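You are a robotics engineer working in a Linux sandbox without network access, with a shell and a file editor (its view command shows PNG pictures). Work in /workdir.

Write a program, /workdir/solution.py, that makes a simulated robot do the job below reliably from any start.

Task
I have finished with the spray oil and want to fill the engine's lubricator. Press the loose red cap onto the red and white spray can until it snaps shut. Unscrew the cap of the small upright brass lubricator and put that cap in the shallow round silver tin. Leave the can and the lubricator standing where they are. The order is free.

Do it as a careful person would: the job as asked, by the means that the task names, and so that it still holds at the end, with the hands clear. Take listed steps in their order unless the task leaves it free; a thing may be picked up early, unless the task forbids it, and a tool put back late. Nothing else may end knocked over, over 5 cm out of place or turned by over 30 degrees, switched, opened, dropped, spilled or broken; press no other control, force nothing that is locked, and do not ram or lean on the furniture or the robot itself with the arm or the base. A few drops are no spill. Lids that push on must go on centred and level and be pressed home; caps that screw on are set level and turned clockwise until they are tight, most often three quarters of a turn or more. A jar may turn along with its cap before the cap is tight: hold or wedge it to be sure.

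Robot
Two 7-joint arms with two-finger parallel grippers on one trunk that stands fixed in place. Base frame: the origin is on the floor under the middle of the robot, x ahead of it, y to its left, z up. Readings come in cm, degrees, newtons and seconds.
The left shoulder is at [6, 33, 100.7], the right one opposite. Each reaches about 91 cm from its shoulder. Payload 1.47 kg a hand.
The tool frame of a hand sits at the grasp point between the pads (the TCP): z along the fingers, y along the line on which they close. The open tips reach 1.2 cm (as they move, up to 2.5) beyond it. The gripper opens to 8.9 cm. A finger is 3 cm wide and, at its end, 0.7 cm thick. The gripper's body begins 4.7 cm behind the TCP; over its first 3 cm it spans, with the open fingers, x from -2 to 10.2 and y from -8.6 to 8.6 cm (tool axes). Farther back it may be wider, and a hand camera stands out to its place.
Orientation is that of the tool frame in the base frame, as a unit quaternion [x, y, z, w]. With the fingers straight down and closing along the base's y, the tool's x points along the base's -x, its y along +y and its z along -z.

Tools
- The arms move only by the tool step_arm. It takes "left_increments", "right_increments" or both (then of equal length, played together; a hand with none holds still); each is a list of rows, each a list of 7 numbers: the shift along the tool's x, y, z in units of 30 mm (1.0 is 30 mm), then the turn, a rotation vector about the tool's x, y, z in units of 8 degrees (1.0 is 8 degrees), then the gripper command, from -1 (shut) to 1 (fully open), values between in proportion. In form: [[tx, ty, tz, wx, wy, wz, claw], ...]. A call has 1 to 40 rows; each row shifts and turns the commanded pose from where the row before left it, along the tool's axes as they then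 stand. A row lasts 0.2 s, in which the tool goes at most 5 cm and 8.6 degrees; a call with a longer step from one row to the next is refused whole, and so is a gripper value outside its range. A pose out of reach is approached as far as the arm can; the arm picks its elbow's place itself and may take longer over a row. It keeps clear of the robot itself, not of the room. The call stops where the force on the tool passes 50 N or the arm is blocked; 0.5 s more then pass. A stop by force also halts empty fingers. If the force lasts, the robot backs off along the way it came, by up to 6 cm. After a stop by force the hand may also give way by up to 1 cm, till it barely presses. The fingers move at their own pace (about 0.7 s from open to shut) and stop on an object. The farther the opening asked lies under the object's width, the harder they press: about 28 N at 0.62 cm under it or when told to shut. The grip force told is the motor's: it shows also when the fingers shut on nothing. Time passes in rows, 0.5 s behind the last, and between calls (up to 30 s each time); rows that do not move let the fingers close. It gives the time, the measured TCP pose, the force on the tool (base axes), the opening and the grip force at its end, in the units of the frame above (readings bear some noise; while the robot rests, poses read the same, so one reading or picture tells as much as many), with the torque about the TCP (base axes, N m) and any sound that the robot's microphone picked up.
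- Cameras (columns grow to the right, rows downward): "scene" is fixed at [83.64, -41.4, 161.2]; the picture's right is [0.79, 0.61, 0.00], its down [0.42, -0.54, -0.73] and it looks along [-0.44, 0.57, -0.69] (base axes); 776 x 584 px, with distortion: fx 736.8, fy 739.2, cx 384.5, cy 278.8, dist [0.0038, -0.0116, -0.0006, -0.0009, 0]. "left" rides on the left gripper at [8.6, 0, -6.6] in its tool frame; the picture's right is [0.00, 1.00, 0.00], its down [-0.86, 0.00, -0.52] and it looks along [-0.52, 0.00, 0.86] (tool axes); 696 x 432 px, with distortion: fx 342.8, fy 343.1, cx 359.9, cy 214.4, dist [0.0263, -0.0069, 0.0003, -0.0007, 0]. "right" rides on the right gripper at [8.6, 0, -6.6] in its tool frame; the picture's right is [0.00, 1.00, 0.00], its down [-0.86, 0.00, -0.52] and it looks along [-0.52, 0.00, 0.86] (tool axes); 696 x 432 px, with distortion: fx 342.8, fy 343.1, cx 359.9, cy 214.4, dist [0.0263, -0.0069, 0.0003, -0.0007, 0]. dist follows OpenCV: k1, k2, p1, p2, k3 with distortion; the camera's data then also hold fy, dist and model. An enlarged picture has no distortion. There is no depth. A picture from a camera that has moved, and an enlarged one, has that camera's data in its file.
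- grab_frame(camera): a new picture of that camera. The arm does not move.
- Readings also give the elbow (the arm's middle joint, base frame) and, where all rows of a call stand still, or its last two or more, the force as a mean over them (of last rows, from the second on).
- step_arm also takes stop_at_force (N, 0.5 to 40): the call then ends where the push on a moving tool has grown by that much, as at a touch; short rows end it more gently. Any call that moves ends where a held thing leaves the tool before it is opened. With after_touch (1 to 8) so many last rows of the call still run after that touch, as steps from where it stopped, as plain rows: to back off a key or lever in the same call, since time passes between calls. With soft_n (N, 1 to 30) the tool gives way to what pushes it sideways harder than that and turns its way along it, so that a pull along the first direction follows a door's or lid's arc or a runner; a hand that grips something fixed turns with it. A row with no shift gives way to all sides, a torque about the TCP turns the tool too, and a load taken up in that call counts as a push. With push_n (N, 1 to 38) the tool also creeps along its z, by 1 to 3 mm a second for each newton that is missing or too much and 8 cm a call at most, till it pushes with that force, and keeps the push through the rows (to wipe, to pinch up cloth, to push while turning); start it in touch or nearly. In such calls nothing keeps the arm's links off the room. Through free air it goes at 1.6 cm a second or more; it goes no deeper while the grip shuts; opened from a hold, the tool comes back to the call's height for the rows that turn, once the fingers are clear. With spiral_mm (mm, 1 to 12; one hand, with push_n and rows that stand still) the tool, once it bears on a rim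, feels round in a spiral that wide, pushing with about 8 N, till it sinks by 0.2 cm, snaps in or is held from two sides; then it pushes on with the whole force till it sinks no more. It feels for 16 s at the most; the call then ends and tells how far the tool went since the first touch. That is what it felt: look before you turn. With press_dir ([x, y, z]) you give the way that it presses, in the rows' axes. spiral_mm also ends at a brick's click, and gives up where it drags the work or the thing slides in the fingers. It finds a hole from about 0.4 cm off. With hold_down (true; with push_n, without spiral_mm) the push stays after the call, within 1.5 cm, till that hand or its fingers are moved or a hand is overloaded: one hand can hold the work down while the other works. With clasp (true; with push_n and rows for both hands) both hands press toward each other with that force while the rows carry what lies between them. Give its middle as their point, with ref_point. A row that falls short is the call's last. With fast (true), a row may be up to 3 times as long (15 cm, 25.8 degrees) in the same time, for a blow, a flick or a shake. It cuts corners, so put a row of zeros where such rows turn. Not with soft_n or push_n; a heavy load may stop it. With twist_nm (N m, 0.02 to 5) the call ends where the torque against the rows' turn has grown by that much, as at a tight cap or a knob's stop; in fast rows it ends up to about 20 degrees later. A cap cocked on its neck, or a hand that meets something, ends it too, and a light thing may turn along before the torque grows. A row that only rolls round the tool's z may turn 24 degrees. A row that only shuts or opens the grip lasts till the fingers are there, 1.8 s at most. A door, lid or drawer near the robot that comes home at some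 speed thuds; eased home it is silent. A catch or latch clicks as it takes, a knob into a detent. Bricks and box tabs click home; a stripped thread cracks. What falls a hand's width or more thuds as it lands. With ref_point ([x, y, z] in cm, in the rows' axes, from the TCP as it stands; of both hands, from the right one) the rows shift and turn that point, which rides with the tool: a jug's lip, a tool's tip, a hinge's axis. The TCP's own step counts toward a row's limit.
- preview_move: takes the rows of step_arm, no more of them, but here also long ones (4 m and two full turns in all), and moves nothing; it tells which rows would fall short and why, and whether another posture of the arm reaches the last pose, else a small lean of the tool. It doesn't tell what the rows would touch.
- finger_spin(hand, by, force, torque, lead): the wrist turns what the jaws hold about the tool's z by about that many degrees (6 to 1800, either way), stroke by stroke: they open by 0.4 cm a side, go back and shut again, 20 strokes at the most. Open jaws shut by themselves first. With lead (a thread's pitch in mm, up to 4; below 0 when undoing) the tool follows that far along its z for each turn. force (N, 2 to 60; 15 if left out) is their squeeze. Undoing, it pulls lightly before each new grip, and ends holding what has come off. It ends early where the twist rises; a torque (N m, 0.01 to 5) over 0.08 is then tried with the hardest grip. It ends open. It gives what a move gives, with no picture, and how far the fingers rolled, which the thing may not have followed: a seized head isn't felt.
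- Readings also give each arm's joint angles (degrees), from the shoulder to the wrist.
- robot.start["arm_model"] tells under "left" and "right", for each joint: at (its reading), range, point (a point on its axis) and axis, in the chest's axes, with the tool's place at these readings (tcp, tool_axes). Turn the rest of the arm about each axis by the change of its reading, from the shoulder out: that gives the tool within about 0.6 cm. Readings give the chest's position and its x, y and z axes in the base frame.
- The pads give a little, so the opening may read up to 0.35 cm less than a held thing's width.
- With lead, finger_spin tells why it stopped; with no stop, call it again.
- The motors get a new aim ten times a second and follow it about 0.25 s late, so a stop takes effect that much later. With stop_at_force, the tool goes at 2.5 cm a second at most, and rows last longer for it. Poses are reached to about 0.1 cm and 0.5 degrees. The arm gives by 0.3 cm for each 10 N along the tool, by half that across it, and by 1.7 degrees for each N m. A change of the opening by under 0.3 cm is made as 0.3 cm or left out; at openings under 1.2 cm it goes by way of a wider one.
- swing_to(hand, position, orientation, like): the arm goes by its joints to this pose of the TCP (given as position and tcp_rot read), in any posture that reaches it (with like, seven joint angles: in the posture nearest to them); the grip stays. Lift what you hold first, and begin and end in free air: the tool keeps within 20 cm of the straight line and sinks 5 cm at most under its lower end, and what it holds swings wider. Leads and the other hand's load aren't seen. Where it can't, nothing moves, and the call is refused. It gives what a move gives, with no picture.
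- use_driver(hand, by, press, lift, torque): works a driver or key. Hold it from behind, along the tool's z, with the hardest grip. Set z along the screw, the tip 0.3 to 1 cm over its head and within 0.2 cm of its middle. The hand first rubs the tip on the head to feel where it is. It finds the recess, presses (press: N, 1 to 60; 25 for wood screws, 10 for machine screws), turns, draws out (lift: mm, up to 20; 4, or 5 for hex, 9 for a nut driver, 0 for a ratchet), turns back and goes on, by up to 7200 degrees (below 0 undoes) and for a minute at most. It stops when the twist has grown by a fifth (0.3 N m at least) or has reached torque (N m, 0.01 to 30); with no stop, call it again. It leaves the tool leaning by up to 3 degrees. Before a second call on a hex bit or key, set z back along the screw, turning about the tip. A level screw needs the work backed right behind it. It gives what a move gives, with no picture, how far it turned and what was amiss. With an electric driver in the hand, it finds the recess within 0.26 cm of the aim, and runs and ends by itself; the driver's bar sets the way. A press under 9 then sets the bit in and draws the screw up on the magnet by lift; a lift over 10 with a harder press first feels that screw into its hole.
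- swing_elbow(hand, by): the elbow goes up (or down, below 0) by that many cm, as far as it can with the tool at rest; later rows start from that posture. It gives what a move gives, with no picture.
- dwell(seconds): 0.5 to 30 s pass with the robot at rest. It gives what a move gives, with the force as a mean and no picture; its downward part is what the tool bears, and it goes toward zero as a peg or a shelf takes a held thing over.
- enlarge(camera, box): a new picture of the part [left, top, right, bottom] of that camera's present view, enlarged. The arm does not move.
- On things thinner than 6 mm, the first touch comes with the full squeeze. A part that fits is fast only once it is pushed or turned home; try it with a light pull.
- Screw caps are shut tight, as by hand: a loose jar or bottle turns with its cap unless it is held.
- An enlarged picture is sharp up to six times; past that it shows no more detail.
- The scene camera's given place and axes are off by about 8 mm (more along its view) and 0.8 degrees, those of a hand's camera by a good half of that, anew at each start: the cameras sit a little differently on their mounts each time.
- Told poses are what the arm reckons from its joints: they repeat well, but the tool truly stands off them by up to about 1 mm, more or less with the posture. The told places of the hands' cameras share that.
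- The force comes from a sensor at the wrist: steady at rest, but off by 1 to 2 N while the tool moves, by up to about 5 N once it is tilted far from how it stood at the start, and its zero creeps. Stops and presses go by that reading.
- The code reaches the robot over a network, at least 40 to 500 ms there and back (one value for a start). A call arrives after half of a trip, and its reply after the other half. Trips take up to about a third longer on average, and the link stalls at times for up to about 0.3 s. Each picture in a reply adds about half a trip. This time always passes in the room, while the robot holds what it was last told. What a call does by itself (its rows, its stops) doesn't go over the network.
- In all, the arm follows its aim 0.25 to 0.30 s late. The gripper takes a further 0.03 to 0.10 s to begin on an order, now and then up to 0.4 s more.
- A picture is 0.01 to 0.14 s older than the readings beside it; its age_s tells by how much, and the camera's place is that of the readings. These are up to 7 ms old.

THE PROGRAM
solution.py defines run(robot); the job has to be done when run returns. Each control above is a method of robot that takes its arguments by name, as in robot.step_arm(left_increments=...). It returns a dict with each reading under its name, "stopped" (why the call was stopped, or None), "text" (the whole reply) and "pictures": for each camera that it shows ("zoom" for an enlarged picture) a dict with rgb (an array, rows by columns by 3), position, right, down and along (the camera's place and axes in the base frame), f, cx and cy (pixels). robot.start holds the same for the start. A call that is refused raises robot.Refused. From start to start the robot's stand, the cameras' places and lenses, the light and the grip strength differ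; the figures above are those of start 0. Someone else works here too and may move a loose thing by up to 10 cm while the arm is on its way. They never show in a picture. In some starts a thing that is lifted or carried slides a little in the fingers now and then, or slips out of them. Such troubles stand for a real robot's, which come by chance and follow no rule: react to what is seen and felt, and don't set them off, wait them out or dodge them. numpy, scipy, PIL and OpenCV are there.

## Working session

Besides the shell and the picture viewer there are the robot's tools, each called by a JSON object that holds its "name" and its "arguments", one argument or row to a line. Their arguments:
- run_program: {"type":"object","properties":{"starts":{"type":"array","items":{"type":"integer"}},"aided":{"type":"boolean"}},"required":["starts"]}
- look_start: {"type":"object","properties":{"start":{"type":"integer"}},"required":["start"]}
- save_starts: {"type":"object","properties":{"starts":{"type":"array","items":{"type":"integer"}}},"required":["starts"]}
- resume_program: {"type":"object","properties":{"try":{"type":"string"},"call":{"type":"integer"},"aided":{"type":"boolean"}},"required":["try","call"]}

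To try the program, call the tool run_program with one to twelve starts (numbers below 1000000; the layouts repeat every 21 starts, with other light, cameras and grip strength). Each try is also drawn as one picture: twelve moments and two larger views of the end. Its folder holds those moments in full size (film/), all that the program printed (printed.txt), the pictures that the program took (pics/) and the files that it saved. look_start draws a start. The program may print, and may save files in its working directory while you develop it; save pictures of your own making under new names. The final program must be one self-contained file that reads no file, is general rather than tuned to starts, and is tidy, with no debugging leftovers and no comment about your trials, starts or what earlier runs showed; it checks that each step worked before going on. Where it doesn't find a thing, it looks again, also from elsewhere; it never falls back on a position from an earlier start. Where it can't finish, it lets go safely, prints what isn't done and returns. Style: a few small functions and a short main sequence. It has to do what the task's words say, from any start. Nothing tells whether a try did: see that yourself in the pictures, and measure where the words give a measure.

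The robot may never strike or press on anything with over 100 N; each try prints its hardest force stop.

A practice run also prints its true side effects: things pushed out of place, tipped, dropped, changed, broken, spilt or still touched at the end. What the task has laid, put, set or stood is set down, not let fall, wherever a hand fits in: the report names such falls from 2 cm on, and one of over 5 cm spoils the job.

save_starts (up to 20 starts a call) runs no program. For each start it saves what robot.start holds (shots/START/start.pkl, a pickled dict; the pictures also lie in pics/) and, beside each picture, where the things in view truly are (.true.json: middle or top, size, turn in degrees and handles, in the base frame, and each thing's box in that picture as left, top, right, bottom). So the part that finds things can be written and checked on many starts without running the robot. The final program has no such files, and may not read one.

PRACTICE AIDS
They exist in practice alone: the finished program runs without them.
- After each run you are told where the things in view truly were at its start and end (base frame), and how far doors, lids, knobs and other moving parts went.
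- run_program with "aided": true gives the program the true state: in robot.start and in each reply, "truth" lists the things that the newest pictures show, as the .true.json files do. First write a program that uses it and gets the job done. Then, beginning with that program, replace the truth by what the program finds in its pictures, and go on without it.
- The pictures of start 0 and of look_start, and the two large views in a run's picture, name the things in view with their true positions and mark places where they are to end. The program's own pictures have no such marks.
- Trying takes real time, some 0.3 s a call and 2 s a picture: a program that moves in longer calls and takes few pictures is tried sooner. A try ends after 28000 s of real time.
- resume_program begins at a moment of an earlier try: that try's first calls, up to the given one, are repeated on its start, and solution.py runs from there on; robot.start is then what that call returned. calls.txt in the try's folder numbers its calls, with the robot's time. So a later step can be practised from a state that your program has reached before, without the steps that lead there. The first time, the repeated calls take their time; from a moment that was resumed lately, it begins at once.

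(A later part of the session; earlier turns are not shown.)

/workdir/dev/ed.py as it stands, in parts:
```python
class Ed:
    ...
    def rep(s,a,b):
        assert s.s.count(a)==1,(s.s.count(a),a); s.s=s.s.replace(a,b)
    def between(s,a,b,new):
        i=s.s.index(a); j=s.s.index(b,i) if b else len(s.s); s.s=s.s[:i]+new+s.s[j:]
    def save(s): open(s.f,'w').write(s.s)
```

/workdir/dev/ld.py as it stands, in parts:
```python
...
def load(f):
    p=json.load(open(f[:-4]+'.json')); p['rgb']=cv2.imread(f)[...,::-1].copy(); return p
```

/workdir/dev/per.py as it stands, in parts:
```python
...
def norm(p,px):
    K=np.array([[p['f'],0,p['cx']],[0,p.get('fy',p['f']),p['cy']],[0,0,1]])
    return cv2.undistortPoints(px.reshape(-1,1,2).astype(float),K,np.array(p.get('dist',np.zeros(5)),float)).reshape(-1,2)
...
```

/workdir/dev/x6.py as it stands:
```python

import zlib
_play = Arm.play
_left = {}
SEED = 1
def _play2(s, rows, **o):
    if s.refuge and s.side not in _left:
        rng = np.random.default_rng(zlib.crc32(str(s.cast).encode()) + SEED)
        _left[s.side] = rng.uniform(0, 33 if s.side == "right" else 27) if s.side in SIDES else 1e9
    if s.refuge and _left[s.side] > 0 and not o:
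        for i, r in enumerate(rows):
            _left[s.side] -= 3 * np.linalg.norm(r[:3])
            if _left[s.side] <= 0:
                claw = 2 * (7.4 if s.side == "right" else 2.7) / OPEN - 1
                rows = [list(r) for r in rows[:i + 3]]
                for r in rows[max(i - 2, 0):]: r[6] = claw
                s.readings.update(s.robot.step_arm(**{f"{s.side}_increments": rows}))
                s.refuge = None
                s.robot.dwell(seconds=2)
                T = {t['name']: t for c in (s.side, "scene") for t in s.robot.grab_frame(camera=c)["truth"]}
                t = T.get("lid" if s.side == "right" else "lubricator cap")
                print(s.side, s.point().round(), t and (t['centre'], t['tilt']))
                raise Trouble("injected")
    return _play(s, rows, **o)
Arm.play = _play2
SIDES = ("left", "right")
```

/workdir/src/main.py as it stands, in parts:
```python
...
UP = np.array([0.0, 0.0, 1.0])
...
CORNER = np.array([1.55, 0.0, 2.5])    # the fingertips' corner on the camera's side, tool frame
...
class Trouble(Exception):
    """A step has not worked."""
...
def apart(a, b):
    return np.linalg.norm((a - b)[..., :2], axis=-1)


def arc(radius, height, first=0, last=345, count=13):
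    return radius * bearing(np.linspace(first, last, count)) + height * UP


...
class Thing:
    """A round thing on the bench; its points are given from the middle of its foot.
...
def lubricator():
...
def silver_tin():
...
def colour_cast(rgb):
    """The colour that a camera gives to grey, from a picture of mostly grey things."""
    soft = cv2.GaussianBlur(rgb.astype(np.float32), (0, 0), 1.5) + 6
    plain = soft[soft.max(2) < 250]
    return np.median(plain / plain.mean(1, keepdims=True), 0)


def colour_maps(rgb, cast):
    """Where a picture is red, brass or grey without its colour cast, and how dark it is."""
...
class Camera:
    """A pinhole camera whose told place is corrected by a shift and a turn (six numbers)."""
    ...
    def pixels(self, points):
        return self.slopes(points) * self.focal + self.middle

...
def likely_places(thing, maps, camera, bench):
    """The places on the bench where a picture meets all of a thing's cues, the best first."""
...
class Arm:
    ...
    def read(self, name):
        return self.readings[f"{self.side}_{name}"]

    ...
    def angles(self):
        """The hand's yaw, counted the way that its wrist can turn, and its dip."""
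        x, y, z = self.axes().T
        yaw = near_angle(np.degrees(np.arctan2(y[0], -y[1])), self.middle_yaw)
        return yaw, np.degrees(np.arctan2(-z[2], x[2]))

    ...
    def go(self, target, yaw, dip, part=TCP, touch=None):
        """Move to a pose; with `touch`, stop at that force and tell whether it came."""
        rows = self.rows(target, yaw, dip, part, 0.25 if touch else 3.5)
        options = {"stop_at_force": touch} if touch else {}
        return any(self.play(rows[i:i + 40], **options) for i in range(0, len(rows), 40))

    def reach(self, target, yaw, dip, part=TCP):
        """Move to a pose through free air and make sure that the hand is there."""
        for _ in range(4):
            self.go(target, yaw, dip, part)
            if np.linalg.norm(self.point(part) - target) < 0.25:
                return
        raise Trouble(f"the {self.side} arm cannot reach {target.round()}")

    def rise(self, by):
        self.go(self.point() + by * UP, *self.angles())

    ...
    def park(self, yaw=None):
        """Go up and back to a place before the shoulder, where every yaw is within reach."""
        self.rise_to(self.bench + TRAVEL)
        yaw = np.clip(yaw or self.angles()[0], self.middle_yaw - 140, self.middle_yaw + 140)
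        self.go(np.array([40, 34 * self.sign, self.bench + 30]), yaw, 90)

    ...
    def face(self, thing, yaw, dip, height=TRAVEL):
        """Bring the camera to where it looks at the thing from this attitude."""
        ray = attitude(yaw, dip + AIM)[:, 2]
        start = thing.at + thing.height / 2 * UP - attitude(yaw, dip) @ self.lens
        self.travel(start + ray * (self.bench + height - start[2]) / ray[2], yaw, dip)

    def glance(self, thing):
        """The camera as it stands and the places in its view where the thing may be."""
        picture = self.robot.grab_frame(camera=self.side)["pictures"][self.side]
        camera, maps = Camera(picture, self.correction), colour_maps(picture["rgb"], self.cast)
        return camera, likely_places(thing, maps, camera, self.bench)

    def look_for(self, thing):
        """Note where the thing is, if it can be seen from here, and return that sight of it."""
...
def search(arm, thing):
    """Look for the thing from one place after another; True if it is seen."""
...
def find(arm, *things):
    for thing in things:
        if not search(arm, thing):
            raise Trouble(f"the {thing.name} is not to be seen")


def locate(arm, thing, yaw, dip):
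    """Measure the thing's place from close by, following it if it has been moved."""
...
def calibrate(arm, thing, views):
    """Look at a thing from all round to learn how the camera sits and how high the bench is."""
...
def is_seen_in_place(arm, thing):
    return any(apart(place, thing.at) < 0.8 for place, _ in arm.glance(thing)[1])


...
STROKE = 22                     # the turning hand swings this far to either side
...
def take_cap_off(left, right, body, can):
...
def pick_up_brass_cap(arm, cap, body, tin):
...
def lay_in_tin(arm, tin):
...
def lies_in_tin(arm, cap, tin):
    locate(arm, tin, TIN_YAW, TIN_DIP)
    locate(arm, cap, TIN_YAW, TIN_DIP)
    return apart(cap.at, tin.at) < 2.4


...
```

View /workdir/m.png

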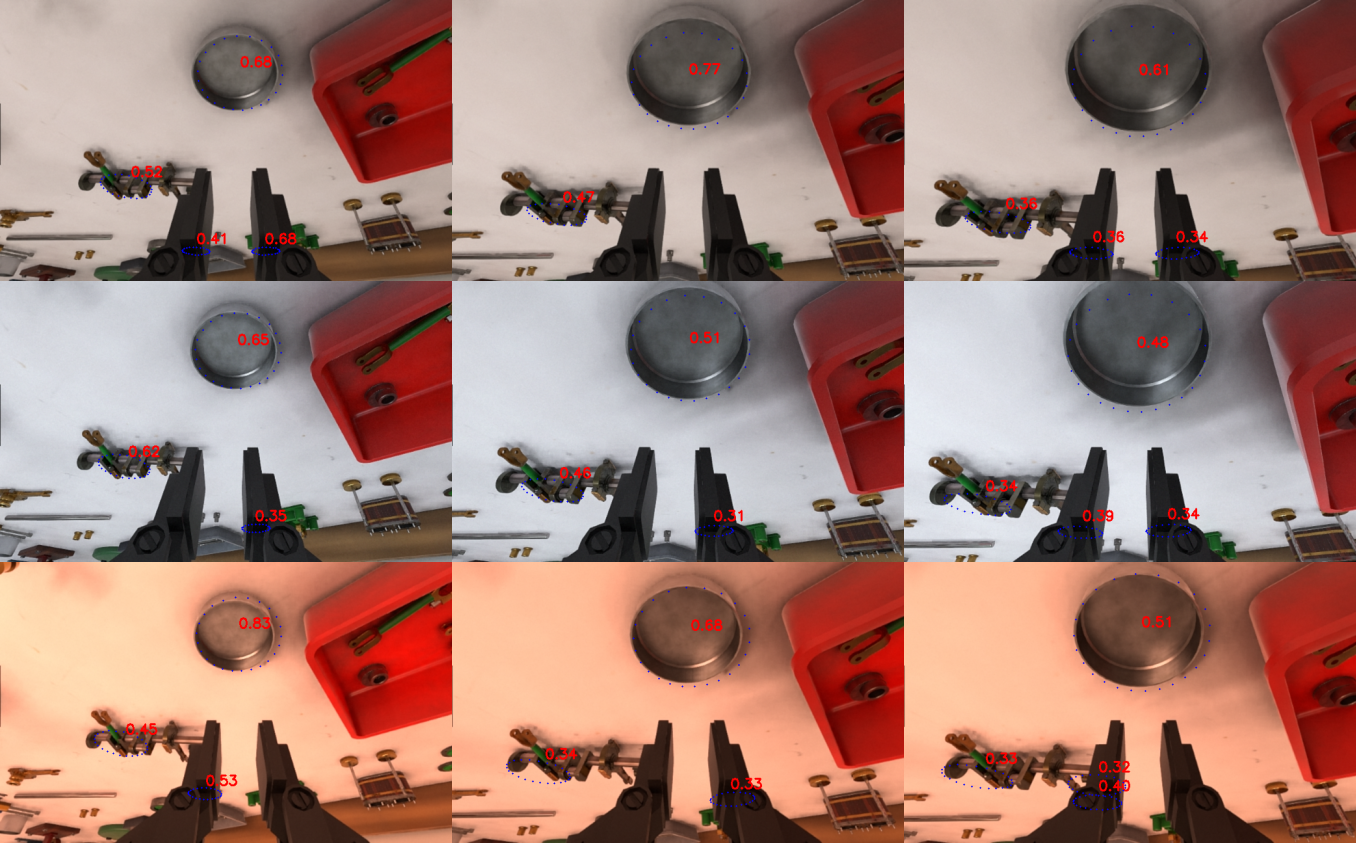

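```bash
cd /workdir && grep -ho '{"name": "nut tin"[^}]*}' shots/*/pics/*.true.json | head -2; cat dev/ld.py; cat dev/aug.py | head -50; ls dev
```

```text
import sys,json,glob,cv2,numpy as np; sys.path.insert(0,'src')
from main import *
np.set_printoptions(precision=2,suppress=True,linewidth=200)
def load(f):
    p=json.load(open(f[:-4]+'.json')); p['rgb']=cv2.imread(f)[...,::-1].copy(); return p
from ld import *
import re, os
from multiprocessing import Pool
OFF={42:(0,0),44:(5,0),50:(5,0),43:(0,5),48:(0,0),41:(5,0)}
def A(gain=(1,1,1),blur=0,noise=0,sat=1,gamma=1):
    def f(rgb,seed=0):
        x=rgb.astype(np.float32)
        if sat!=1: m=x.mean(2,keepdims=True); x=m+(x-m)*sat
        x=255*(x.clip(0)/255)**gamma*np.array(gain,np.float32)
        if blur: x=cv2.GaussianBlur(x,(0,0),blur)
        if noise: x=x+np.random.default_rng(seed).normal(0,noise,x.shape)
        return x.clip(0,255).astype(np.uint8)
    return f
AUG=dict(base=A(),orange=A((1.6,1,.7)),orange2=A((1.75,1.15,.8)),blue=A((.65,.95,1.4)),green=A((.85,1.2,.85)),mag=A((1.15,.8,1.15)),
  dark=A((.45,)*3,noise=3),bright=A((1.4,)*3),vbright=A((1.8,)*3),blur=A(blur=2),noise=A(noise=12),pale=A(sat=.65),vivid=A(sat=1.4),gam=A(gamma=1.4),gam2=A(gamma=.7))
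class FA:
    measure=Arm.measure
def cases(s):
    d=f'runs/027_start{s}/pics'; fs=sorted(glob.glob(d+'/*.png')); o=np.r_[OFF[s],0]
    P={red_cap:(59,-17,88),spray_can:(57.5,-5,88),lubricator:(57.5,15,88),silver_tin:(69.5,21,88)}
    for w,z in zip(fs,fs[1:]):
        if 'zoom' not in z or 'zoom' in w: continue
        side='left' if 'left' in w else 'right'; cam=Camera(load(z),np.zeros(6))
        c=cam.on_level(cam.size[None]/2,90)
        if not len(c): continue
        t=min(P,key=lambda t:apart(c[0],np.array(P[t])+o)); at=np.array(P[t])+o
        if apart(c[0],at)>4: continue
        if z==[f for f in fs if 'zoom' in f][-1] and s!=50: t=brass_cap
        yield s,side,w,z,t,at
def one(c):
    s,side,w,z,t,at=c; out={}
    st=load(f'runs/027_start{s}/pics/000_{side}.png')['rgb']
    for n,f in AUG.items():
        if s==50 and n!='base': continue
        a=FA(); a.cast=colour_cast(f(st)); a.correction=np.zeros(6); a.bench=88.
        pw,pz=load(w),load(z); pw['rgb']=f(pw['rgb']); pz['rgb']=f(pz['rgb'],1); th=t()
        L=likely_places(th,colour_maps(pw['rgb'],a.cast),Camera(pw,a.correction),88.)
        sw=max([sc for p,sc in L if apart(p,at)<2.5],default=0); fw=max([sc for p,sc in L if apart(p,at)>=2.5],default=0)
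        Lz=likely_places(th,colour_maps(pz['rgb'],a.cast),Camera(pz,a.correction),88.)
        ok=a.measure(th,pz)
        out[n]=(sw,fw,Lz[0][1] if Lz else 0,bool(ok),th.at)
    return c,out
if __name__=='__main__':
    names=sys.argv[2].split(',') if len(sys.argv)>2 else None
    C=[c for s in eval(sys.argv[1]) for c in cases(s) if not names or c[4].__name__ in names]
    R=Pool(os.cpu_count()).map(one,C,1)
    import pickle; pickle.dump([((c[0],c[1],c[2],c[3],c[4].__name__),o) for c,o in R],open('dev/aug.pkl','wb'))
    for t in (red_cap,spray_can,lubricator,silver_tin,brass_cap):
        r=[o for c,o in R if c[4] is t]
        if not r: continue
aug.pkl
aug.py
aug2.py
base.py
cal.py
cast.py
cast2.py
cue.py
e1.py
e2.py
e3.py
e4.py
e5.py
e6.py
e7.py
e8.py
e9.py
ed.py
fk.py
geo.py
grid.py
ld.py
per.py
prof.py
sat.py
stats.py
stay.py
t1.py
t2.py
t3.py
t4.py
tin.py
tin2.py
tinv.py
x1.py
x2.py
x3.py
x4.py
x5.py
x6.py
x7.py
xh.py
```

```bash
cd /workdir && cat > dev/tinset.py <<'EOF'
from ld import *
import re, pickle, os
out=[]
for d in sorted(glob.glob('runs/027_*')+glob.glob('runs/029_*')+glob.glob('runs/038_*')):
    log=open(d+'/log.txt').read()
    cal=re.findall(r'CAL \[(.*?)\] \S+ \[(.*?)\]',log)
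    if len(cal)<2: continue
    at,c=[np.array(x.split(),float) for x in cal[1]]
    o=np.round((at-(57.5,15,88))/5)*5; tin=np.array([69.5,21,88])+o
    cast=colour_cast(load(d+'/pics/000_left.png')['rgb'])
    for f in sorted(glob.glob(d+'/pics/*_left.png'))[1:]:
        p=json.load(open(f[:-4]+'.json')); p['rgb']=np.zeros((432,696,3))
        cam=Camera(p,c); q=cam.pixels(tin)
        vis=150<q[0]<550 and 50<q[1]<260
        out.append((f,c,cast,tin,at[2],vis,cam.origin[2]-88))
pickle.dump(out,open('dev/tinset.pkl','wb'))
print(len(out),sum(o[5] for o in out), np.unique([round(o[6]) for o in out if o[5]],return_counts=True))
ims=[]
for lo,hi in ((14,17),(25,28),(33,40)):
    row=[]
    for f,c,cast,tin,b,vis,h in [o for o in out if o[5] and lo<o[6]<hi][::3][:8]:
        p=load(f); cam=Camera(p,c); t=(cam.origin-tin)*(1,1,0); t/=np.linalg.norm(t)
        g=np.mgrid[-4:4:.05,-4:4:.05].transpose(1,2,0)
        P=tin+g[...,:1]*t+g[...,1:]*np.cross(UP,t)+1.6*UP
        im=cv2.remap(p['rgb'][...,::-1].copy(),cam.pixels(P).astype(np.float32),None,cv2.INTER_CUBIC)
        for q in arc(3.05,0,0,345,24): cv2.circle(im,(80+q[:2]*20).round().astype(int),1,(255,0,0),-1)
        row.append(im)
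    ims.append(np.hstack(row))
cv2.imwrite('m.png',np.vstack(ims))
EOF
python3 dev/tinset.py; cat runs/038_start100/pics/000_left.json
```

```text
503 386 (array([14, 15, 16, 24, 25, 26, 27, 29, 30, 35, 36, 37, 38]), array([  1,  24,  12,  30,  30, 117,  37,  25,  12,   6,  15,  62,  15]))
{"position": [28.05, 13.86, 132.12], "right": [0.0013, 1.0, 0.0013], "down": [0.8553, -0.0018, 0.518], "along": [0.518, 0.0003, -0.8553], "f": 342.8, "cx": 359.9, "cy": 214.4, "fy": 343.1, "dist": [0.0263, -0.0069, 0.0003, -0.0007, 0], "model": "radial", "age_s": 0.053}
```

View /workdir/m.png

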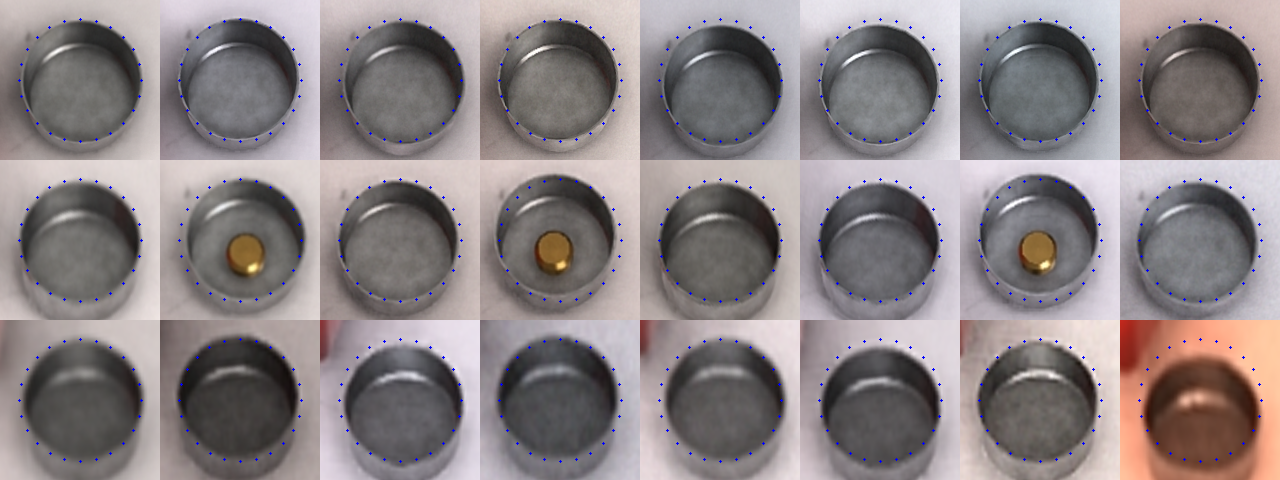

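```bash
cd /workdir && cat > dev/tin3.py <<'EOF'
from ld import *
import pickle, os
from multiprocessing import Pool
S=pickle.load(open('dev/tinset.pkl','rb'))[::2]
OFF={50:(5,0),102:(5,0),104:(5,0),105:(0,0),109:(0,5),2:(5,0),7:(0,5),23:(5,0)}
for s,o in OFF.items():
    d=f'runs/040_start{s}'; cast=colour_cast(load(d+'/pics/000_left.png')['rgb']); seen=set()
    for f in sorted(glob.glob(d+'/pics/*_left.png'))[1:]:
        h=round(load(f)['position'][2]-88)
        if h<14 and h not in seen: seen.add(h); S.append((f,np.zeros(6),cast,np.array([69.5+o[0],21+o[1],88]),88.,True,h))
def T(c): return Thing("tin",3.0,1.6,c)
g=[("grey", arc(2.0, 0.1), None), ("grey", arc(2.7, 1.6, 100, 260), None)]
def A(r,a=0,b=345,n=13): return arc(r,1.6,a,b,n)
V=dict(old=silver_tin(),
 a=T([("dark",A(2.7,100,260,17),A(3.3,100,260,17)),("dim",arc(2.0,.1,100,260),A(3.5,100,260)),("dim",arc(1,.1,-80,80),arc(3.8,0,-80,80)),("dim",A(2.7,60,300,17),A(3.3,60,300,17))]+g),
 b=T([("dark",A(2.7,110,250),A(3.3,110,250)),("dim",A(2.7,60,300,17),A(3.3,60,300,17)),("dim",A(1.5,0,345,24),arc(3.8,0,0,345,24)+1.6*UP*(np.cos(np.radians(np.linspace(0,345,24)))<0)[:,None])]+g),
 c=T([("dark",A(2.7,110,250),A(3.3,110,250)),("dim",A(2.65,0,345,24),A(3.3,0,345,24)),("dim",arc(2.0,.1,100,260),A(3.5,100,260)),("dim",arc(1,.1,-80,80),arc(3.8,0,-80,80))]+g),
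 d=T([("dark",A(2.7,110,250),A(3.3,110,250)),("dim",A(2.7,75,130),A(3.3,75,130)),("dim",A(2.7,230,285),A(3.3,230,285)),("dim",A(1,100,260),A(3.8,100,260)),("dim",A(1,-80,80),arc(3.8,0,-80,80))]+g),
)
def one(s):
    f,c,cast,tin,b,vis,h=s; p=load(f); cam=Camera(p,c); m=colour_maps(p['rgb'],cast); r={}
    for n,t in V.items():
        L=likely_places(t,m,cam,b); tr=[(sc,apart(q,tin)) for q,sc in L if apart(q,tin)<2.5]
        r[n]=(*max(tr,default=(0,0)),max([sc for q,sc in L if apart(q,tin)>=2.5],default=0),max([sc for q,sc in L if 20>apart(q,tin)>=2.5],default=0))
    return r
if __name__=='__main__':
    R=Pool(os.cpu_count()).map(one,S,4); H=np.array([s[6] for s in S]); vis=np.array([s[5] for s in S])
    for n in V:
        X=np.array([r[n] for r in R]); print(n,'false',np.sort(X[:,2])[-5:],'near',np.sort(X[:,3])[-5:])
        for lo,hi in ((8,9.5),(9.5,11),(11,13),(14,17),(17,32),(32,50)):
            k=vis&(H>lo)&(H<hi); print('   ',lo,hi,k.sum(),np.sort(X[k,0])[:4],'med %.2f'%np.median(X[k,0]),'err',np.percentile(X[k,1],[50,95,100]))
EOF
time python3 dev/tin3.py
```

```text
old false [0.64 0.66 0.68 0.68 0.69] near [0.51 0.51 0.52 0.52 0.53]
    8 9.5 8 [0.33 0.4  0.41 0.42] med 0.42 err [0.49 0.64 0.66]
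    9.5 11 8 [0.37 0.48 0.49 0.51] med 0.53 err [0.49 0.61 0.61]
    11 13 6 [0.51 0.52 0.61 0.62] med 0.62 err [0.51 0.66 0.7 ]
    14 17 19 [0.4  0.61 0.62 0.65] med 0.69 err [0.43 0.61 0.63]
    17 32 126 [0.82 0.84 0.85 0.85] med 0.98 err [0.2  0.4  0.63]
    32 50 47 [0.87 0.9  0.91 0.92] med 0.99 err [0.27 0.66 0.84]
a false [0.69 0.7  0.72 0.73 0.74] near [0.45 0.47 0.48 0.51 0.53]
    8 9.5 8 [0.33 0.4  0.41 0.41] med 0.41 err [0.5  0.68 0.72]
    9.5 11 8 [0.4  0.42 0.47 0.48] med 0.48 err [0.5  0.75 0.76]
    11 13 6 [0.5  0.55 0.57 0.58] med 0.57 err [0.52 0.65 0.65]
    14 17 19 [0.31 0.55 0.57 0.58] med 0.62 err [0.36 0.54 0.56]
    17 32 126 [0.79 0.79 0.8  0.84] med 0.93 err [0.23 0.51 0.57]
    32 50 47 [0.9  0.9  0.93 0.93] med 0.98 err [0.26 0.69 0.87]
b false [0.89 0.9  0.91 0.91 0.94] near [0.62 0.62 0.62 0.63 0.65]
    8 9.5 8 [0.51 0.51 0.55 0.56] med 0.57 err [0.39 0.73 0.73]
    9.5 11 8 [0.56 0.57 0.61 0.61] med 0.62 err [0.42 0.72 0.74]
    11 13 6 [0.6  0.64 0.66 0.66] med 0.66 err [0.55 0.96 1.03]
    14 17 19 [0.43 0.63 0.63 0.65] med 0.69 err [0.26 0.49 0.56]
    17 32 126 [0.74 0.78 0.8  0.81] med 0.94 err [0.22 0.54 0.66]
    32 50 47 [0.87 0.89 0.89 0.9 ] med 0.96 err [0.26 0.66 0.84]
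c false [0.63 0.64 0.65 0.67 0.69] near [0.41 0.44 0.45 0.45 0.47]
    8 9.5 8 [0.   0.33 0.33 0.35] med 0.36 err [0.34 0.68 0.72]
    9.5 11 8 [0.34 0.37 0.39 0.46] med 0.46 err [0.47 0.72 0.76]
    11 13 6 [0.43 0.48 0.54 0.56] med 0.55 err [0.52 0.7  0.74]
    14 17 19 [0.3  0.5  0.51 0.51] med 0.54 err [0.38 0.57 0.61]
    17 32 126 [0.68 0.7  0.73 0.73] med 0.91 err [0.22 0.45 0.61]
    32 50 47 [0.85 0.87 0.92 0.93] med 0.97 err [0.27 0.67 0.87]
d false [0.88 0.89 0.9  0.91 0.94] near [0.62 0.63 0.63 0.63 0.69]
    8 9.5 8 [0.3  0.31 0.32 0.33] med 0.34 err [0.48 0.69 0.7 ]
    9.5 11 8 [0.36 0.36 0.36 0.41] med 0.41 err [0.51 0.84 0.9 ]
    11 13 6 [0.41 0.44 0.48 0.48] med 0.48 err [0.51 0.64 0.65]
    14 17 19 [0.3  0.52 0.54 0.54] med 0.59 err [0.28 0.49 0.56]
    17 32 126 [0.7  0.71 0.74 0.75] med 0.94 err [0.25 0.51 0.69]
    32 50 47 [0.78 0.81 0.88 0.89] med 0.97 err [0.26 0.79 1.34]
real	2m52.409s
user	5m12.721s
sys	0m18.390s
```

```bash
cd /workdir && cat > dev/tin4.py <<'EOF'
from tin3 import *
def cues(t,s):
    f,c,cast,tin,b,vis,h=s; p=load(f); cam=Camera(p,c); m=colour_maps(p['rgb'],cast)
    tw=(cam.origin-tin)*(1,1,0); tw/=np.linalg.norm(tw); F=np.stack([tw,np.cross(UP,tw),UP]); out=[]
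    for name,i,o in t.cues:
        sm=lambda P: map_coordinates(m[name].T,cam.pixels(tin+P@F).T,order=1,cval=np.nan)
        r=sm(i)-(0 if o is None else sm(o)); out.append(np.nan_to_num(r).clip(0,1).mean())
    return out
for lo,hi in ((14,17),(25,27),(33,40)):
    K=[s for s in S if s[5] and lo<s[6]<hi][:20]
    for n in ('old','a'):
        X=np.array([cues(V[n],s) for s in K]); print(lo,n,np.median(X,0),X.min(0))
EOF
python3 dev/tin4.py
```

```text
14 old [0.82 0.85 0.78 1.   1.   1.  ] [0.62 0.78 0.58 0.59 1.   0.77]
14 a [0.78 0.85 0.78 0.9  1.   1.  ] [0.11 0.78 0.58 0.38 1.   0.84]
25 old [0.95 1.   1.   1.   1.   1.  ] [0.69 0.99 0.83 0.78 1.   1.  ]
25 a [0.97 1.   1.   0.94 1.   1.  ] [0.76 0.99 0.83 0.88 1.   1.  ]
33 old [0.82 1.   1.   1.   1.   1.  ] [0.49 1.   1.   1.   1.   1.  ]
33 a [0.75 1.   1.   1.   1.   1.  ] [0.33 1.   1.   0.72 1.   1.  ]
```

```bash
cd /workdir && cat > dev/bore.py <<'EOF'
from ld import *
import pickle, re
S=pickle.load(open('dev/tinset.pkl','rb'))
B=lubricator()
bore=replace(B,cues=[*B.cues,("dark",arc(0.2,3.4),arc(0.9,3.4))])
def test(f,c,cast,at):
    p=load(f); cam=Camera(p,c); q=cam.pixels(at)
    if not(250<q[0]<450 and 50<q[1]<260 and 24<cam.origin[2]-88<28): return
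    m=colour_maps(p['rgb'],cast)
    L=[round(float(s),2) for a,s in likely_places(bore,m,cam,88.) if apart(a,at)<1.3]
    return L, p['rgb'][int(q[1])-30:int(q[1])+50,int(q[0])-40:int(q[0])+40,::-1]
ims=[];out=[]
for d in ('runs/039_start2','runs/039_start1','runs/039_start7','runs/038_start100','runs/029_start50'):
    log=open(d+'/log.txt').read()
    at,c=[np.array(x.split(),float) for x in re.findall(r'CAL \[(.*?)\] \S+ \[(.*?)\]',log)[1]]
    cast=colour_cast(load(d+'/pics/000_left.png')['rgb'])
    for f in sorted(glob.glob(d+'/pics/*_left.png'))[1:]:
        r=test(f,c,cast,at)
        if r:
            im=cv2.resize(r[1],(110,110)); cv2.putText(im,str(r[0]),(2,12),0,.45,(255,0,0),1); ims.append(im)
ims+=[ims[0]*0]*(-len(ims)%12)
cv2.imwrite('m.png',np.vstack([np.hstack(ims[i:i+12]) for i in range(0,len(ims),12)]))
EOF
python3 dev/bore.py
```

```text
(no output)
```

View /workdir/m.png

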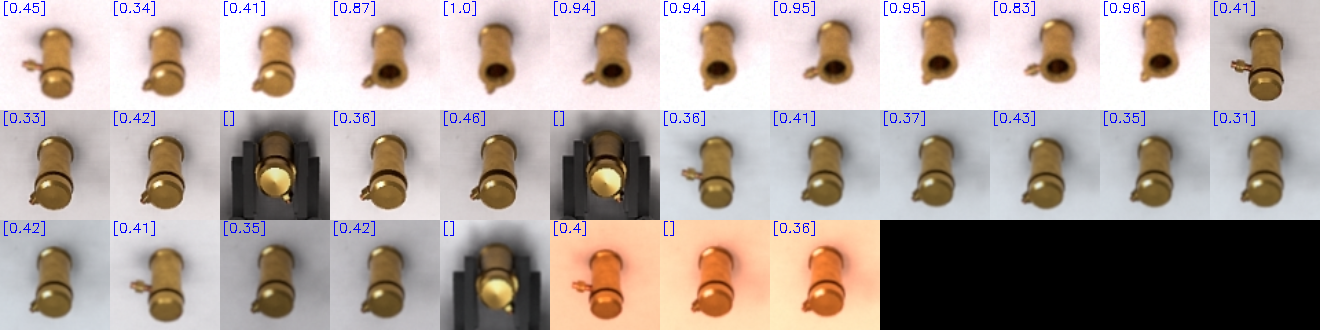

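```bash
cd /workdir && cat runs/039_start5/printed.txt; grep -v "measure\|search\|locate" runs/039_start5/log.txt | awk '$3=="r"' | cut -c1-210 | sed -n 1,60p
```

```text
right [ 63.  -5. 111.] ([46.4, -10.4, 90.3], 180)
Trouble: injected
Trouble: the red cap does not come down on the can's shoulder
Trouble: the red cap does not come down on the can's shoulder
Trouble: the red cap does not come down on the can's shoulder
Trouble: the red cap is not seen on the can
Not done: the red cap is not snapped onto the spray can
left [ 71.  21. 100.] ([60.7, 21.6, 88.5], 180)
Trouble: injected
4 withdraw r n1 [ 29.46 -12.59 127.82] [180.  90.] F[0.0, 0.0, 0.1] Mz0.0 g8.89 J-137   
6 withdraw r n8 [ 40.01 -34.05 117.9 ] [155.  90.] F[-0.2, 0.2, 0.1] Mz0.01 g8.89 J-145   
39 pick_up_red_cap r n1 [ 58.09  -9.8  111.03] [-125.  110.] F[0.1, 0.0, -0.1] Mz0.01 g8.89 J139   
43 pick_up_red_cap r n2 [ 64.03 -17.1  111.02] [-125.  110.] F[-0.2, -0.9, 0.3] Mz0.02 g8.89 J128   
45 pick_up_red_cap r n5 [ 63.99 -16.97  96.43] [-125.  110.] F[-0.3, -0.1, 0.2] Mz0.01 g8.89 J119   
50 pick_up_red_cap r n20 [ 63.94 -16.95  91.57] [-125.  110.] F[-0.1, 0.0, 0.0] Mz0.0 g8.89 J115   
52 pick_up_red_cap r n1 [ 63.99 -16.99  91.62] [-125.  110.] F[-0.9, 0.1, 2.6] Mz-0.01 g5.84 J115   lidlid [64.0, -16.9, 90.3] y-91.0 t0 pencan [62.5, -5.0, 96.1] y-90.0 t0 rel [ 0.01  0.09 -1.32]
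54 put_red_cap_on r n6 [ 63.91 -17.   110.91] [-125.  110.] F[-0.5, 0.0, 0.1] Mz-0.01 g5.84 J128   lidlid [64.0, -16.9, 109.6] y-91.0 t0 pencan [62.5, -5.0, 96.1] y-90.0 t0 rel [ 0.09  0.1  -1.31]
56 put_red_cap_on r n4 [ 62.56  -4.99 111.01] [-125.  110.] F[-0.2, -0.5, -0.1] Mz0.01 g7.46 J140   lidlid [46.4, -10.4, 90.3] y-141.0 t180 pencan [62.5, -5.0, 96.1] y-90.0 t0 rel [-16.16  -5.41 -20.71]
62 withdraw r n1 [ 62.55  -5.02 110.99] [-125.  110.] F[-0.1, 0.1, -0.1] Mz0.0 g8.86 J140   
65 withdraw r n11 [ 40.02 -34.12 118.  ] [-125.   90.] F[-0.6, -0.5, 0.0] Mz0.0 g8.86 J138   
101 pick_up_red_cap r n1 [ 58.75 -10.24 110.95] [-125.  110.] F[-0.3, -0.1, -0.3] Mz-0.01 g8.86 J137   
136 pick_up_red_cap r n6 [ 46.31  -9.97 111.03] [-125.  110.] F[-0.1, -0.2, -0.4] Mz0.0 g8.86 J157   
138 pick_up_red_cap r n5 [46.44 -9.98 96.49] [-125.  110.] F[-0.5, -0.2, 0.0] Mz-0.01 g8.86 J150   
143 pick_up_red_cap r n21 [ 46.42 -10.02  91.61] [-125.  110.] F[-0.3, 0.1, 0.0] Mz-0.01 g8.86 J146   
145 pick_up_red_cap r n1 [ 46.39 -10.02  91.64] [-125.  110.] F[-0.3, 0.1, 0.6] Mz-0.01 g5.88 J146   lidlid [46.3, -10.2, 90.3] y-139.0 t180 pencan [62.5, -5.0, 96.1] y-90.0 t0 rel [-0.09 -0.18 -1.34]
147 put_red_cap_on r n6 [ 46.44 -10.14 110.89] [-125.  110.] F[-0.2, -0.2, -0.5] Mz0.0 g5.88 J157   lidlid [46.3, -10.4, 109.6] y-139.0 t180 pencan [62.5, -5.0, 96.1] y-90.0 t0 rel [-0.14 -0.26 -1.29]
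150 put_red_cap_on r n5 [ 62.46  -5.06 111.03] [-125.  110.] F[-0.4, -0.2, -0.5] Mz-0.01 g5.88 J138   lidlid [62.3, -5.3, 109.7] y-139.0 t180 pencan [62.5, -5.0, 96.1] y-90.0 t0 rel [-0.16 -0.24 -1.33]
152 put_red_cap_on r n1 [ 62.45  -4.93 108.52] [-125.  110.] F[-0.5, -0.2, -0.4] Mz-0.01 g5.88 J136   lidlid [62.3, -5.2, 107.2] y-138.0 t180 pencan [62.5, -5.0, 96.1] y-90.0 t0 rel [-0.15 -0.27 -1.32]
154 put_red_cap_on r n23 [ 62.6   -4.9  107.76] [-125.  110.] F[-0.4, -0.2, 0.5] Mz0.0 g5.88 J136 STOP stopped in row 6 (right hand): the force on the tool changed  lidlid [62.4, -5.1, 106.4] y-138.0 t179 penca
157 withdraw r n1 [ 62.52  -4.94 110.84] [-125.  110.] F[-0.5, 0.2, -0.8] Mz-0.02 g5.88 J137   
159 withdraw r n5 [ 46.42  -9.94 111.02] [-125.  110.] F[-0.2, -0.2, -0.5] Mz0.01 g5.88 J156   
168 withdraw r n40 [ 46.22 -10.17 101.17] [-125.  110.] F[-0.5, -0.2, -0.5] Mz-0.02 g5.88 J154   
177 withdraw r n40 [ 46.17 -10.34  91.64] [-125.  110.] F[-0.4, -0.4, 0.1] Mz0.0 g5.88 J146 STOP stopped in row 40 (right hand): the force on the tool change  
178 withdraw r n1 [ 46.17 -10.34  91.64] [-125.  110.] F[-0.3, -0.4, 0.0] Mz0.01 g7.88 J146   
180 withdraw r n6 [ 46.18 -10.42 110.9 ] [-125.  110.] F[-0.4, 0.0, -0.5] Mz-0.02 g7.88 J156   
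182 withdraw r n8 [ 39.94 -34.02 118.05] [-125.   90.] F[-0.5, 0.2, -0.2] Mz0.0 g7.88 J142   
218 pick_up_red_cap r n1 [ 58.8  -10.33 111.21] [-125.  110.] F[-0.2, -0.4, -0.3] Mz0.02 g8.89 J137   
253 pick_up_red_cap r n6 [ 46.   -10.18 110.98] [-125.  110.] F[-0.1, -0.4, -0.2] Mz0.02 g8.89 J160   
255 pick_up_red_cap r n5 [ 45.97 -10.24  96.46] [-125.  110.] F[-0.1, -0.4, -0.5] Mz0.01 g8.89 J155   
260 pick_up_red_cap r n20 [ 46.07 -10.09  91.59] [-125.  110.] F[0.0, -0.4, -0.1] Mz0.03 g8.89 J149   
262 pick_up_red_cap r n1 [ 46.08 -10.12  91.65] [-125.  110.] F[-0.3, -0.3, 0.1] Mz0.02 g5.84 J149   lidlid [45.8, -10.4, 90.3] y-137.0 t180 pencan [62.5, -5.0, 96.1] y-90.0 t0 rel [-0.28 -0.28 -1.35]
264 put_red_cap_on r n6 [ 46.14 -10.15 111.  ] [-125.  110.] F[0.0, -0.4, -0.2] Mz0.02 g5.84 J160   lidlid [45.9, -10.4, 109.6] y-137.0 t179 pencan [62.5, -5.0, 96.1] y-90.0 t0 rel [-0.24 -0.25 -1.4 ]
266 put_red_cap_on r n5 [ 62.57  -5.13 111.14] [-125.  110.] F[0.0, -0.8, 0.5] Mz0.03 g5.84 J135   lidlid [62.3, -5.3, 109.5] y-137.0 t180 pencan [62.5, -5.0, 96.1] y-90.0 t0 rel [-0.27 -0.17 -1.64]
268 put_red_cap_on r n1 [ 62.35  -4.89 108.4 ] [-125.  110.] F[0.1, 0.1, -0.1] Mz0.03 g5.84 J134   lidlid [62.1, -5.2, 106.9] y-137.0 t180 pencan [62.5, -5.0, 96.1] y-90.0 t0 rel [-0.25 -0.31 -1.5 ]
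269 put_red_cap_on r n22 [ 62.38  -4.94 107.8 ] [-125.  110.] F[-0.2, -0.4, 0.5] Mz0.02 g5.84 J134 STOP stopped in row 5 (right hand): the force on the tool changed  lidlid [62.2, -5.3, 106.4] y-137.0 t179 penc
272 withdraw r n1 [ 62.36  -4.94 110.83] [-125.  110.] F[0.4, -0.1, -0.9] Mz0.03 g5.84 J136   
274 withdraw r n5 [ 45.99 -10.14 111.07] [-125.  110.] F[0.1, -0.2, -1.0] Mz0.01 g5.84 J161   
282 withdraw r n40 [ 45.87 -10.33 101.21] [-125.  110.] F[-0.2, -0.3, -0.2] Mz0.02 g5.84 J159   
291 withdraw r n40 [ 45.78 -10.51  91.67] [-125.  110.] F[-0.2, -0.3, 0.2] Mz0.02 g5.84 J152 STOP stopped in row 40 (right hand): the force on the tool change  
292 withdraw r n1 [ 45.78 -10.51  91.67] [-125.  110.] F[-0.1, 0.3, -0.1] Mz0.0 g7.84 J152   
294 withdraw r n6 [ 45.75 -10.6  111.04] [-125.  110.] F[0.0, 0.0, -0.5] Mz0.01 g7.84 J161   
297 withdraw r n8 [ 40.08 -33.98 117.97] [-125.   90.] F[-0.4, 0.3, -0.1] Mz0.0 g7.84 J146   
334 pick_up_red_cap r n1 [ 58.63 -10.1  111.19] [-125.  110.] F[0.1, 0.1, -0.3] Mz0.01 g8.86 J136   
370 pick_up_red_cap r n6 [ 45.55 -10.35 110.94] [-125.  110.] F[-0.3, -0.2, -0.1] Mz0.0 g8.86 J160   
372 pick_up_red_cap r n5 [ 45.54 -10.42  96.55] [-125.  110.] F[-0.5, -0.3, -0.5] Mz0.01 g8.86 J156   
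377 pick_up_red_cap r n21 [ 45.59 -10.31  91.42] [-125.  110.] F[-0.3, -0.2, -0.6] Mz0.01 g8.86 J150   
379 pick_up_red_cap r n1 [ 45.57 -10.32  91.44] [-125.  110.] F[-0.2, 0.1, 0.5] Mz0.0 g5.84 J150   lidlid [45.3, -10.6, 90.3] y-136.0 t180 pencan [62.5, -5.0, 96.1] y-90.0 t0 rel [-0.27 -0.28 -1.14]
381 put_red_cap_on r n6 [ 45.54 -10.31 110.95] [-125.  110.] F[-0.4, 0.0, -0.1] Mz0.0 g5.84 J160   lidlid [45.3, -10.7, 109.8] y-136.0 t180 pencan [62.5, -5.0, 96.1] y-90.0 t0 rel [-0.24 -0.39 -1.15]
384 put_red_cap_on r n6 [ 62.55  -5.08 111.02] [-125.  110.] F[-0.1, -0.1, -0.8] Mz0.01 g5.84 J136   lidlid [62.3, -5.4, 109.9] y-136.0 t179 pencan [62.5, -5.0, 96.1] y-90.0 t0 rel [-0.25 -0.32 -1.12]
385 put_red_cap_on r n1 [ 62.49  -4.99 108.58] [-125.  110.] F[-0.3, -0.1, -0.7] Mz0.0 g5.84 J134   lidlid [62.2, -5.3, 107.4] y-136.0 t179 pencan [62.5, -5.0, 96.1] y-90.0 t0 rel [-0.29 -0.31 -1.18]
387 put_red_cap_on r n23 [ 62.42  -4.95 107.62] [-125.  110.] F[-0.1, -0.3, 0.0] Mz0.01 g5.84 J134 STOP stopped in row 6 (right hand): the force on the tool changed  lidlid [62.2, -5.3, 106.4] y-136.0 t179 penc
390 withdraw r n1 [ 62.58  -5.   110.96] [-125.  110.] F[-0.5, -0.2, -0.6] Mz-0.01 g5.84 J135   
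392 withdraw r n6 [ 45.42 -10.37 110.97] [-125.  110.] F[-0.3, -0.3, -0.5] Mz0.01 g5.84 J162   
401 withdraw r n40 [ 45.3  -10.51 101.14] [-125.  110.] F[-0.2, 0.1, -0.2] Mz0.0 g5.84 J160   
410 withdraw r n40 [ 45.14 -10.68  91.46] [-125.  110.] F[-0.6, 0.0, 0.4] Mz-0.01 g5.84 J153 STOP stopped in row 40 (right hand): the force on the tool change  
411 withdraw r n1 [ 45.14 -10.68  91.46] [-125.  110.] F[-0.4, 0.2, -0.1] Mz-0.01 g7.88 J153   
412 withdraw r n6 [ 45.17 -10.8  111.02] [-125.  110.] F[-0.2, 0.1, -0.5] Mz-0.01 g7.88 J161  thud 
415 withdraw r n8 [ 40.1  -34.   117.89] [-125.   90.] F[-0.6, 0.3, -0.4] Mz-0.01 g7.88 J146  thud 
462 withdraw r n1 [ 58.93 -10.4  111.1 ] [-125.  110.] F[-0.1, 0.1, -0.5] Mz0.0 g8.89 J144  thud 
```

```bash
cd /workdir && cp src/main.py src/main_v3.py && cat dev/ed.py && python3 - <<'EOF'
import sys; sys.path.insert(0,'dev')
from ed import Ed
e=Ed()
e.rep('''def is_seen_in_place(arm, thing):
    return any(apart(place, thing.at) < 0.8 for place, _ in arm.glance(thing)[1])
''','''def is_seen_in_place(arm, thing, least_score=0):
    return any(apart(place, thing.at) < 1.3 and score > least_score
               for place, score in arm.glance(thing)[1])
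''')
e.rep('''TIN_YAW, TIN_DIP = 505, 108
''','''BODY_YAW, BODY_DIP = 490, 112
TIN_YAW, TIN_DIP = 505, 108
CARRY = 6.5                     # the small cap is carried low, so that it cannot fall far
''')
e.rep('''    locate(left, body, 490, 112)
    left.park()''','''    locate(left, body, BODY_YAW, BODY_DIP)
    left.park()''')
e.rep('''    left.rise(2)
    left.go(aside + 7 * UP, *left.angles(), CORNER)
''','''    left.go(aside + CARRY * UP, yaw + STROKE, TIN_DIP)
''')
e.rep('''    arm.refuge = cap.at, yaw, TIN_DIP

''','''    arm.refuge = cap.at, yaw, TIN_DIP
    arm.rise(CARRY)

''')
e.rep('''    arm.face(tin, TIN_YAW, TIN_DIP, height=12)
    if not arm.look_for(tin):
''','''    arm.face(tin, TIN_YAW, TIN_DIP, height=CARRY)
    if not is_seen_in_place(arm, tin):
''')
e.rep("arm.reach(spot + 5.5 * UP, TIN_YAW","arm.reach(spot + 2.5 * UP, TIN_YAW")
e.between('def open_the_lubricator','    lay_in_tin(left, tin)','''def is_open(arm, body):
    arm.face(body, BODY_YAW, BODY_DIP)
    bore = ("dark", arc(0.2, 3.4), arc(0.9, 3.4))
    return is_seen_in_place(arm, replace(body, cues=[*body.cues, bore]), least_score=0.65)


def open_the_lubricator(left, right, body, cap, tin, can):
    if not left.correction.any():
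        find(left, tin, body)
        calibrate(left, body, [(195, 120), (230, 90), (340, 70), (400, 90), (BODY_YAW, BODY_DIP)])
    may_be_off = cap.at is not None
    if may_be_off and search(left, cap):
        if lies_in_tin(left, cap, tin):
            return
        pick_up_brass_cap(left, cap, body, tin)
    elif may_be_off and is_open(left, body):
        raise Trouble("the lubricator's cap is not to be seen")
    else:
        locate(left, tin, TIN_YAW, TIN_DIP)
        cap.at = body.at
        take_cap_off(left, right, body, can)
''')
e.save()
EOF
diff src/main_v3.py src/main.py; awk 'length>100' src/main.py
```

```text
class Ed:
    def __init__(s,f='src/main.py'): s.f=f; s.s=open(f).read()
    def rep(s,a,b):
        assert s.s.count(a)==1,(s.s.count(a),a); s.s=s.s.replace(a,b)
    def between(s,a,b,new):
        i=s.s.index(a); j=s.s.index(b,i) if b else len(s.s); s.s=s.s[:i]+new+s.s[j:]
    def save(s): open(s.f,'w').write(s.s)
447,448c447,449
< def is_seen_in_place(arm, thing):
<     return any(apart(place, thing.at) < 0.8 for place, _ in arm.glance(thing)[1])
---
> def is_seen_in_place(arm, thing, least_score=0):
>     return any(apart(place, thing.at) < 1.3 and score > least_score
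>                for place, score in arm.glance(thing)[1])
536a538
> BODY_YAW, BODY_DIP = 490, 112
537a540
> CARRY = 6.5                     # the small cap is carried low, so that it cannot fall far
600c603
<     locate(left, body, 490, 112)
---
>     locate(left, body, BODY_YAW, BODY_DIP)
607,608c610
<     left.rise(2)
<     left.go(aside + 7 * UP, *left.angles(), CORNER)
---
>     left.go(aside + CARRY * UP, yaw + STROKE, TIN_DIP)
625a628
>     arm.rise(CARRY)
629,630c632,633
<     arm.face(tin, TIN_YAW, TIN_DIP, height=12)
<     if not arm.look_for(tin):
---
>     arm.face(tin, TIN_YAW, TIN_DIP, height=CARRY)
>     if not is_seen_in_place(arm, tin):
633c636
<     arm.reach(spot + 5.5 * UP, TIN_YAW, TIN_DIP, CORNER)
---
>     arm.reach(spot + 2.5 * UP, TIN_YAW, TIN_DIP, CORNER)
643a647,652
> def is_open(arm, body):
>     arm.face(body, BODY_YAW, BODY_DIP)
>     bore = ("dark", arc(0.2, 3.4), arc(0.9, 3.4))
>     return is_seen_in_place(arm, replace(body, cues=[*body.cues, bore]), least_score=0.65)
> 
> 
647,648c656,664
<         calibrate(left, body, [(195, 120), (230, 90), (340, 70), (400, 90), (490, 112)])
<     if cap.at is None or not search(left, cap):
---
>         calibrate(left, body, [(195, 120), (230, 90), (340, 70), (400, 90), (BODY_YAW, BODY_DIP)])
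>     may_be_off = cap.at is not None
>     if may_be_off and search(left, cap):
>         if lies_in_tin(left, cap, tin):
>             return
>         pick_up_brass_cap(left, cap, body, tin)
>     elif may_be_off and is_open(left, body):
>         raise Trouble("the lubricator's cap is not to be seen")
>     else:
652,655d667
<     elif lies_in_tin(left, cap, tin):
<         return
<     else:
<         pick_up_brass_cap(left, cap, body, tin)
```

```bash
cd /workdir && sed -i 's/33 if s.side == "right" else 27/33 if s.side == "right" else 23/; s/^SIDES = .*/SIDES = ("left",)/' dev/x6.py && cat src/main.py dev/x6.py src/dbg.py > solution.py && python3 -m py_compile solution.py
```

```text
(no output)
```

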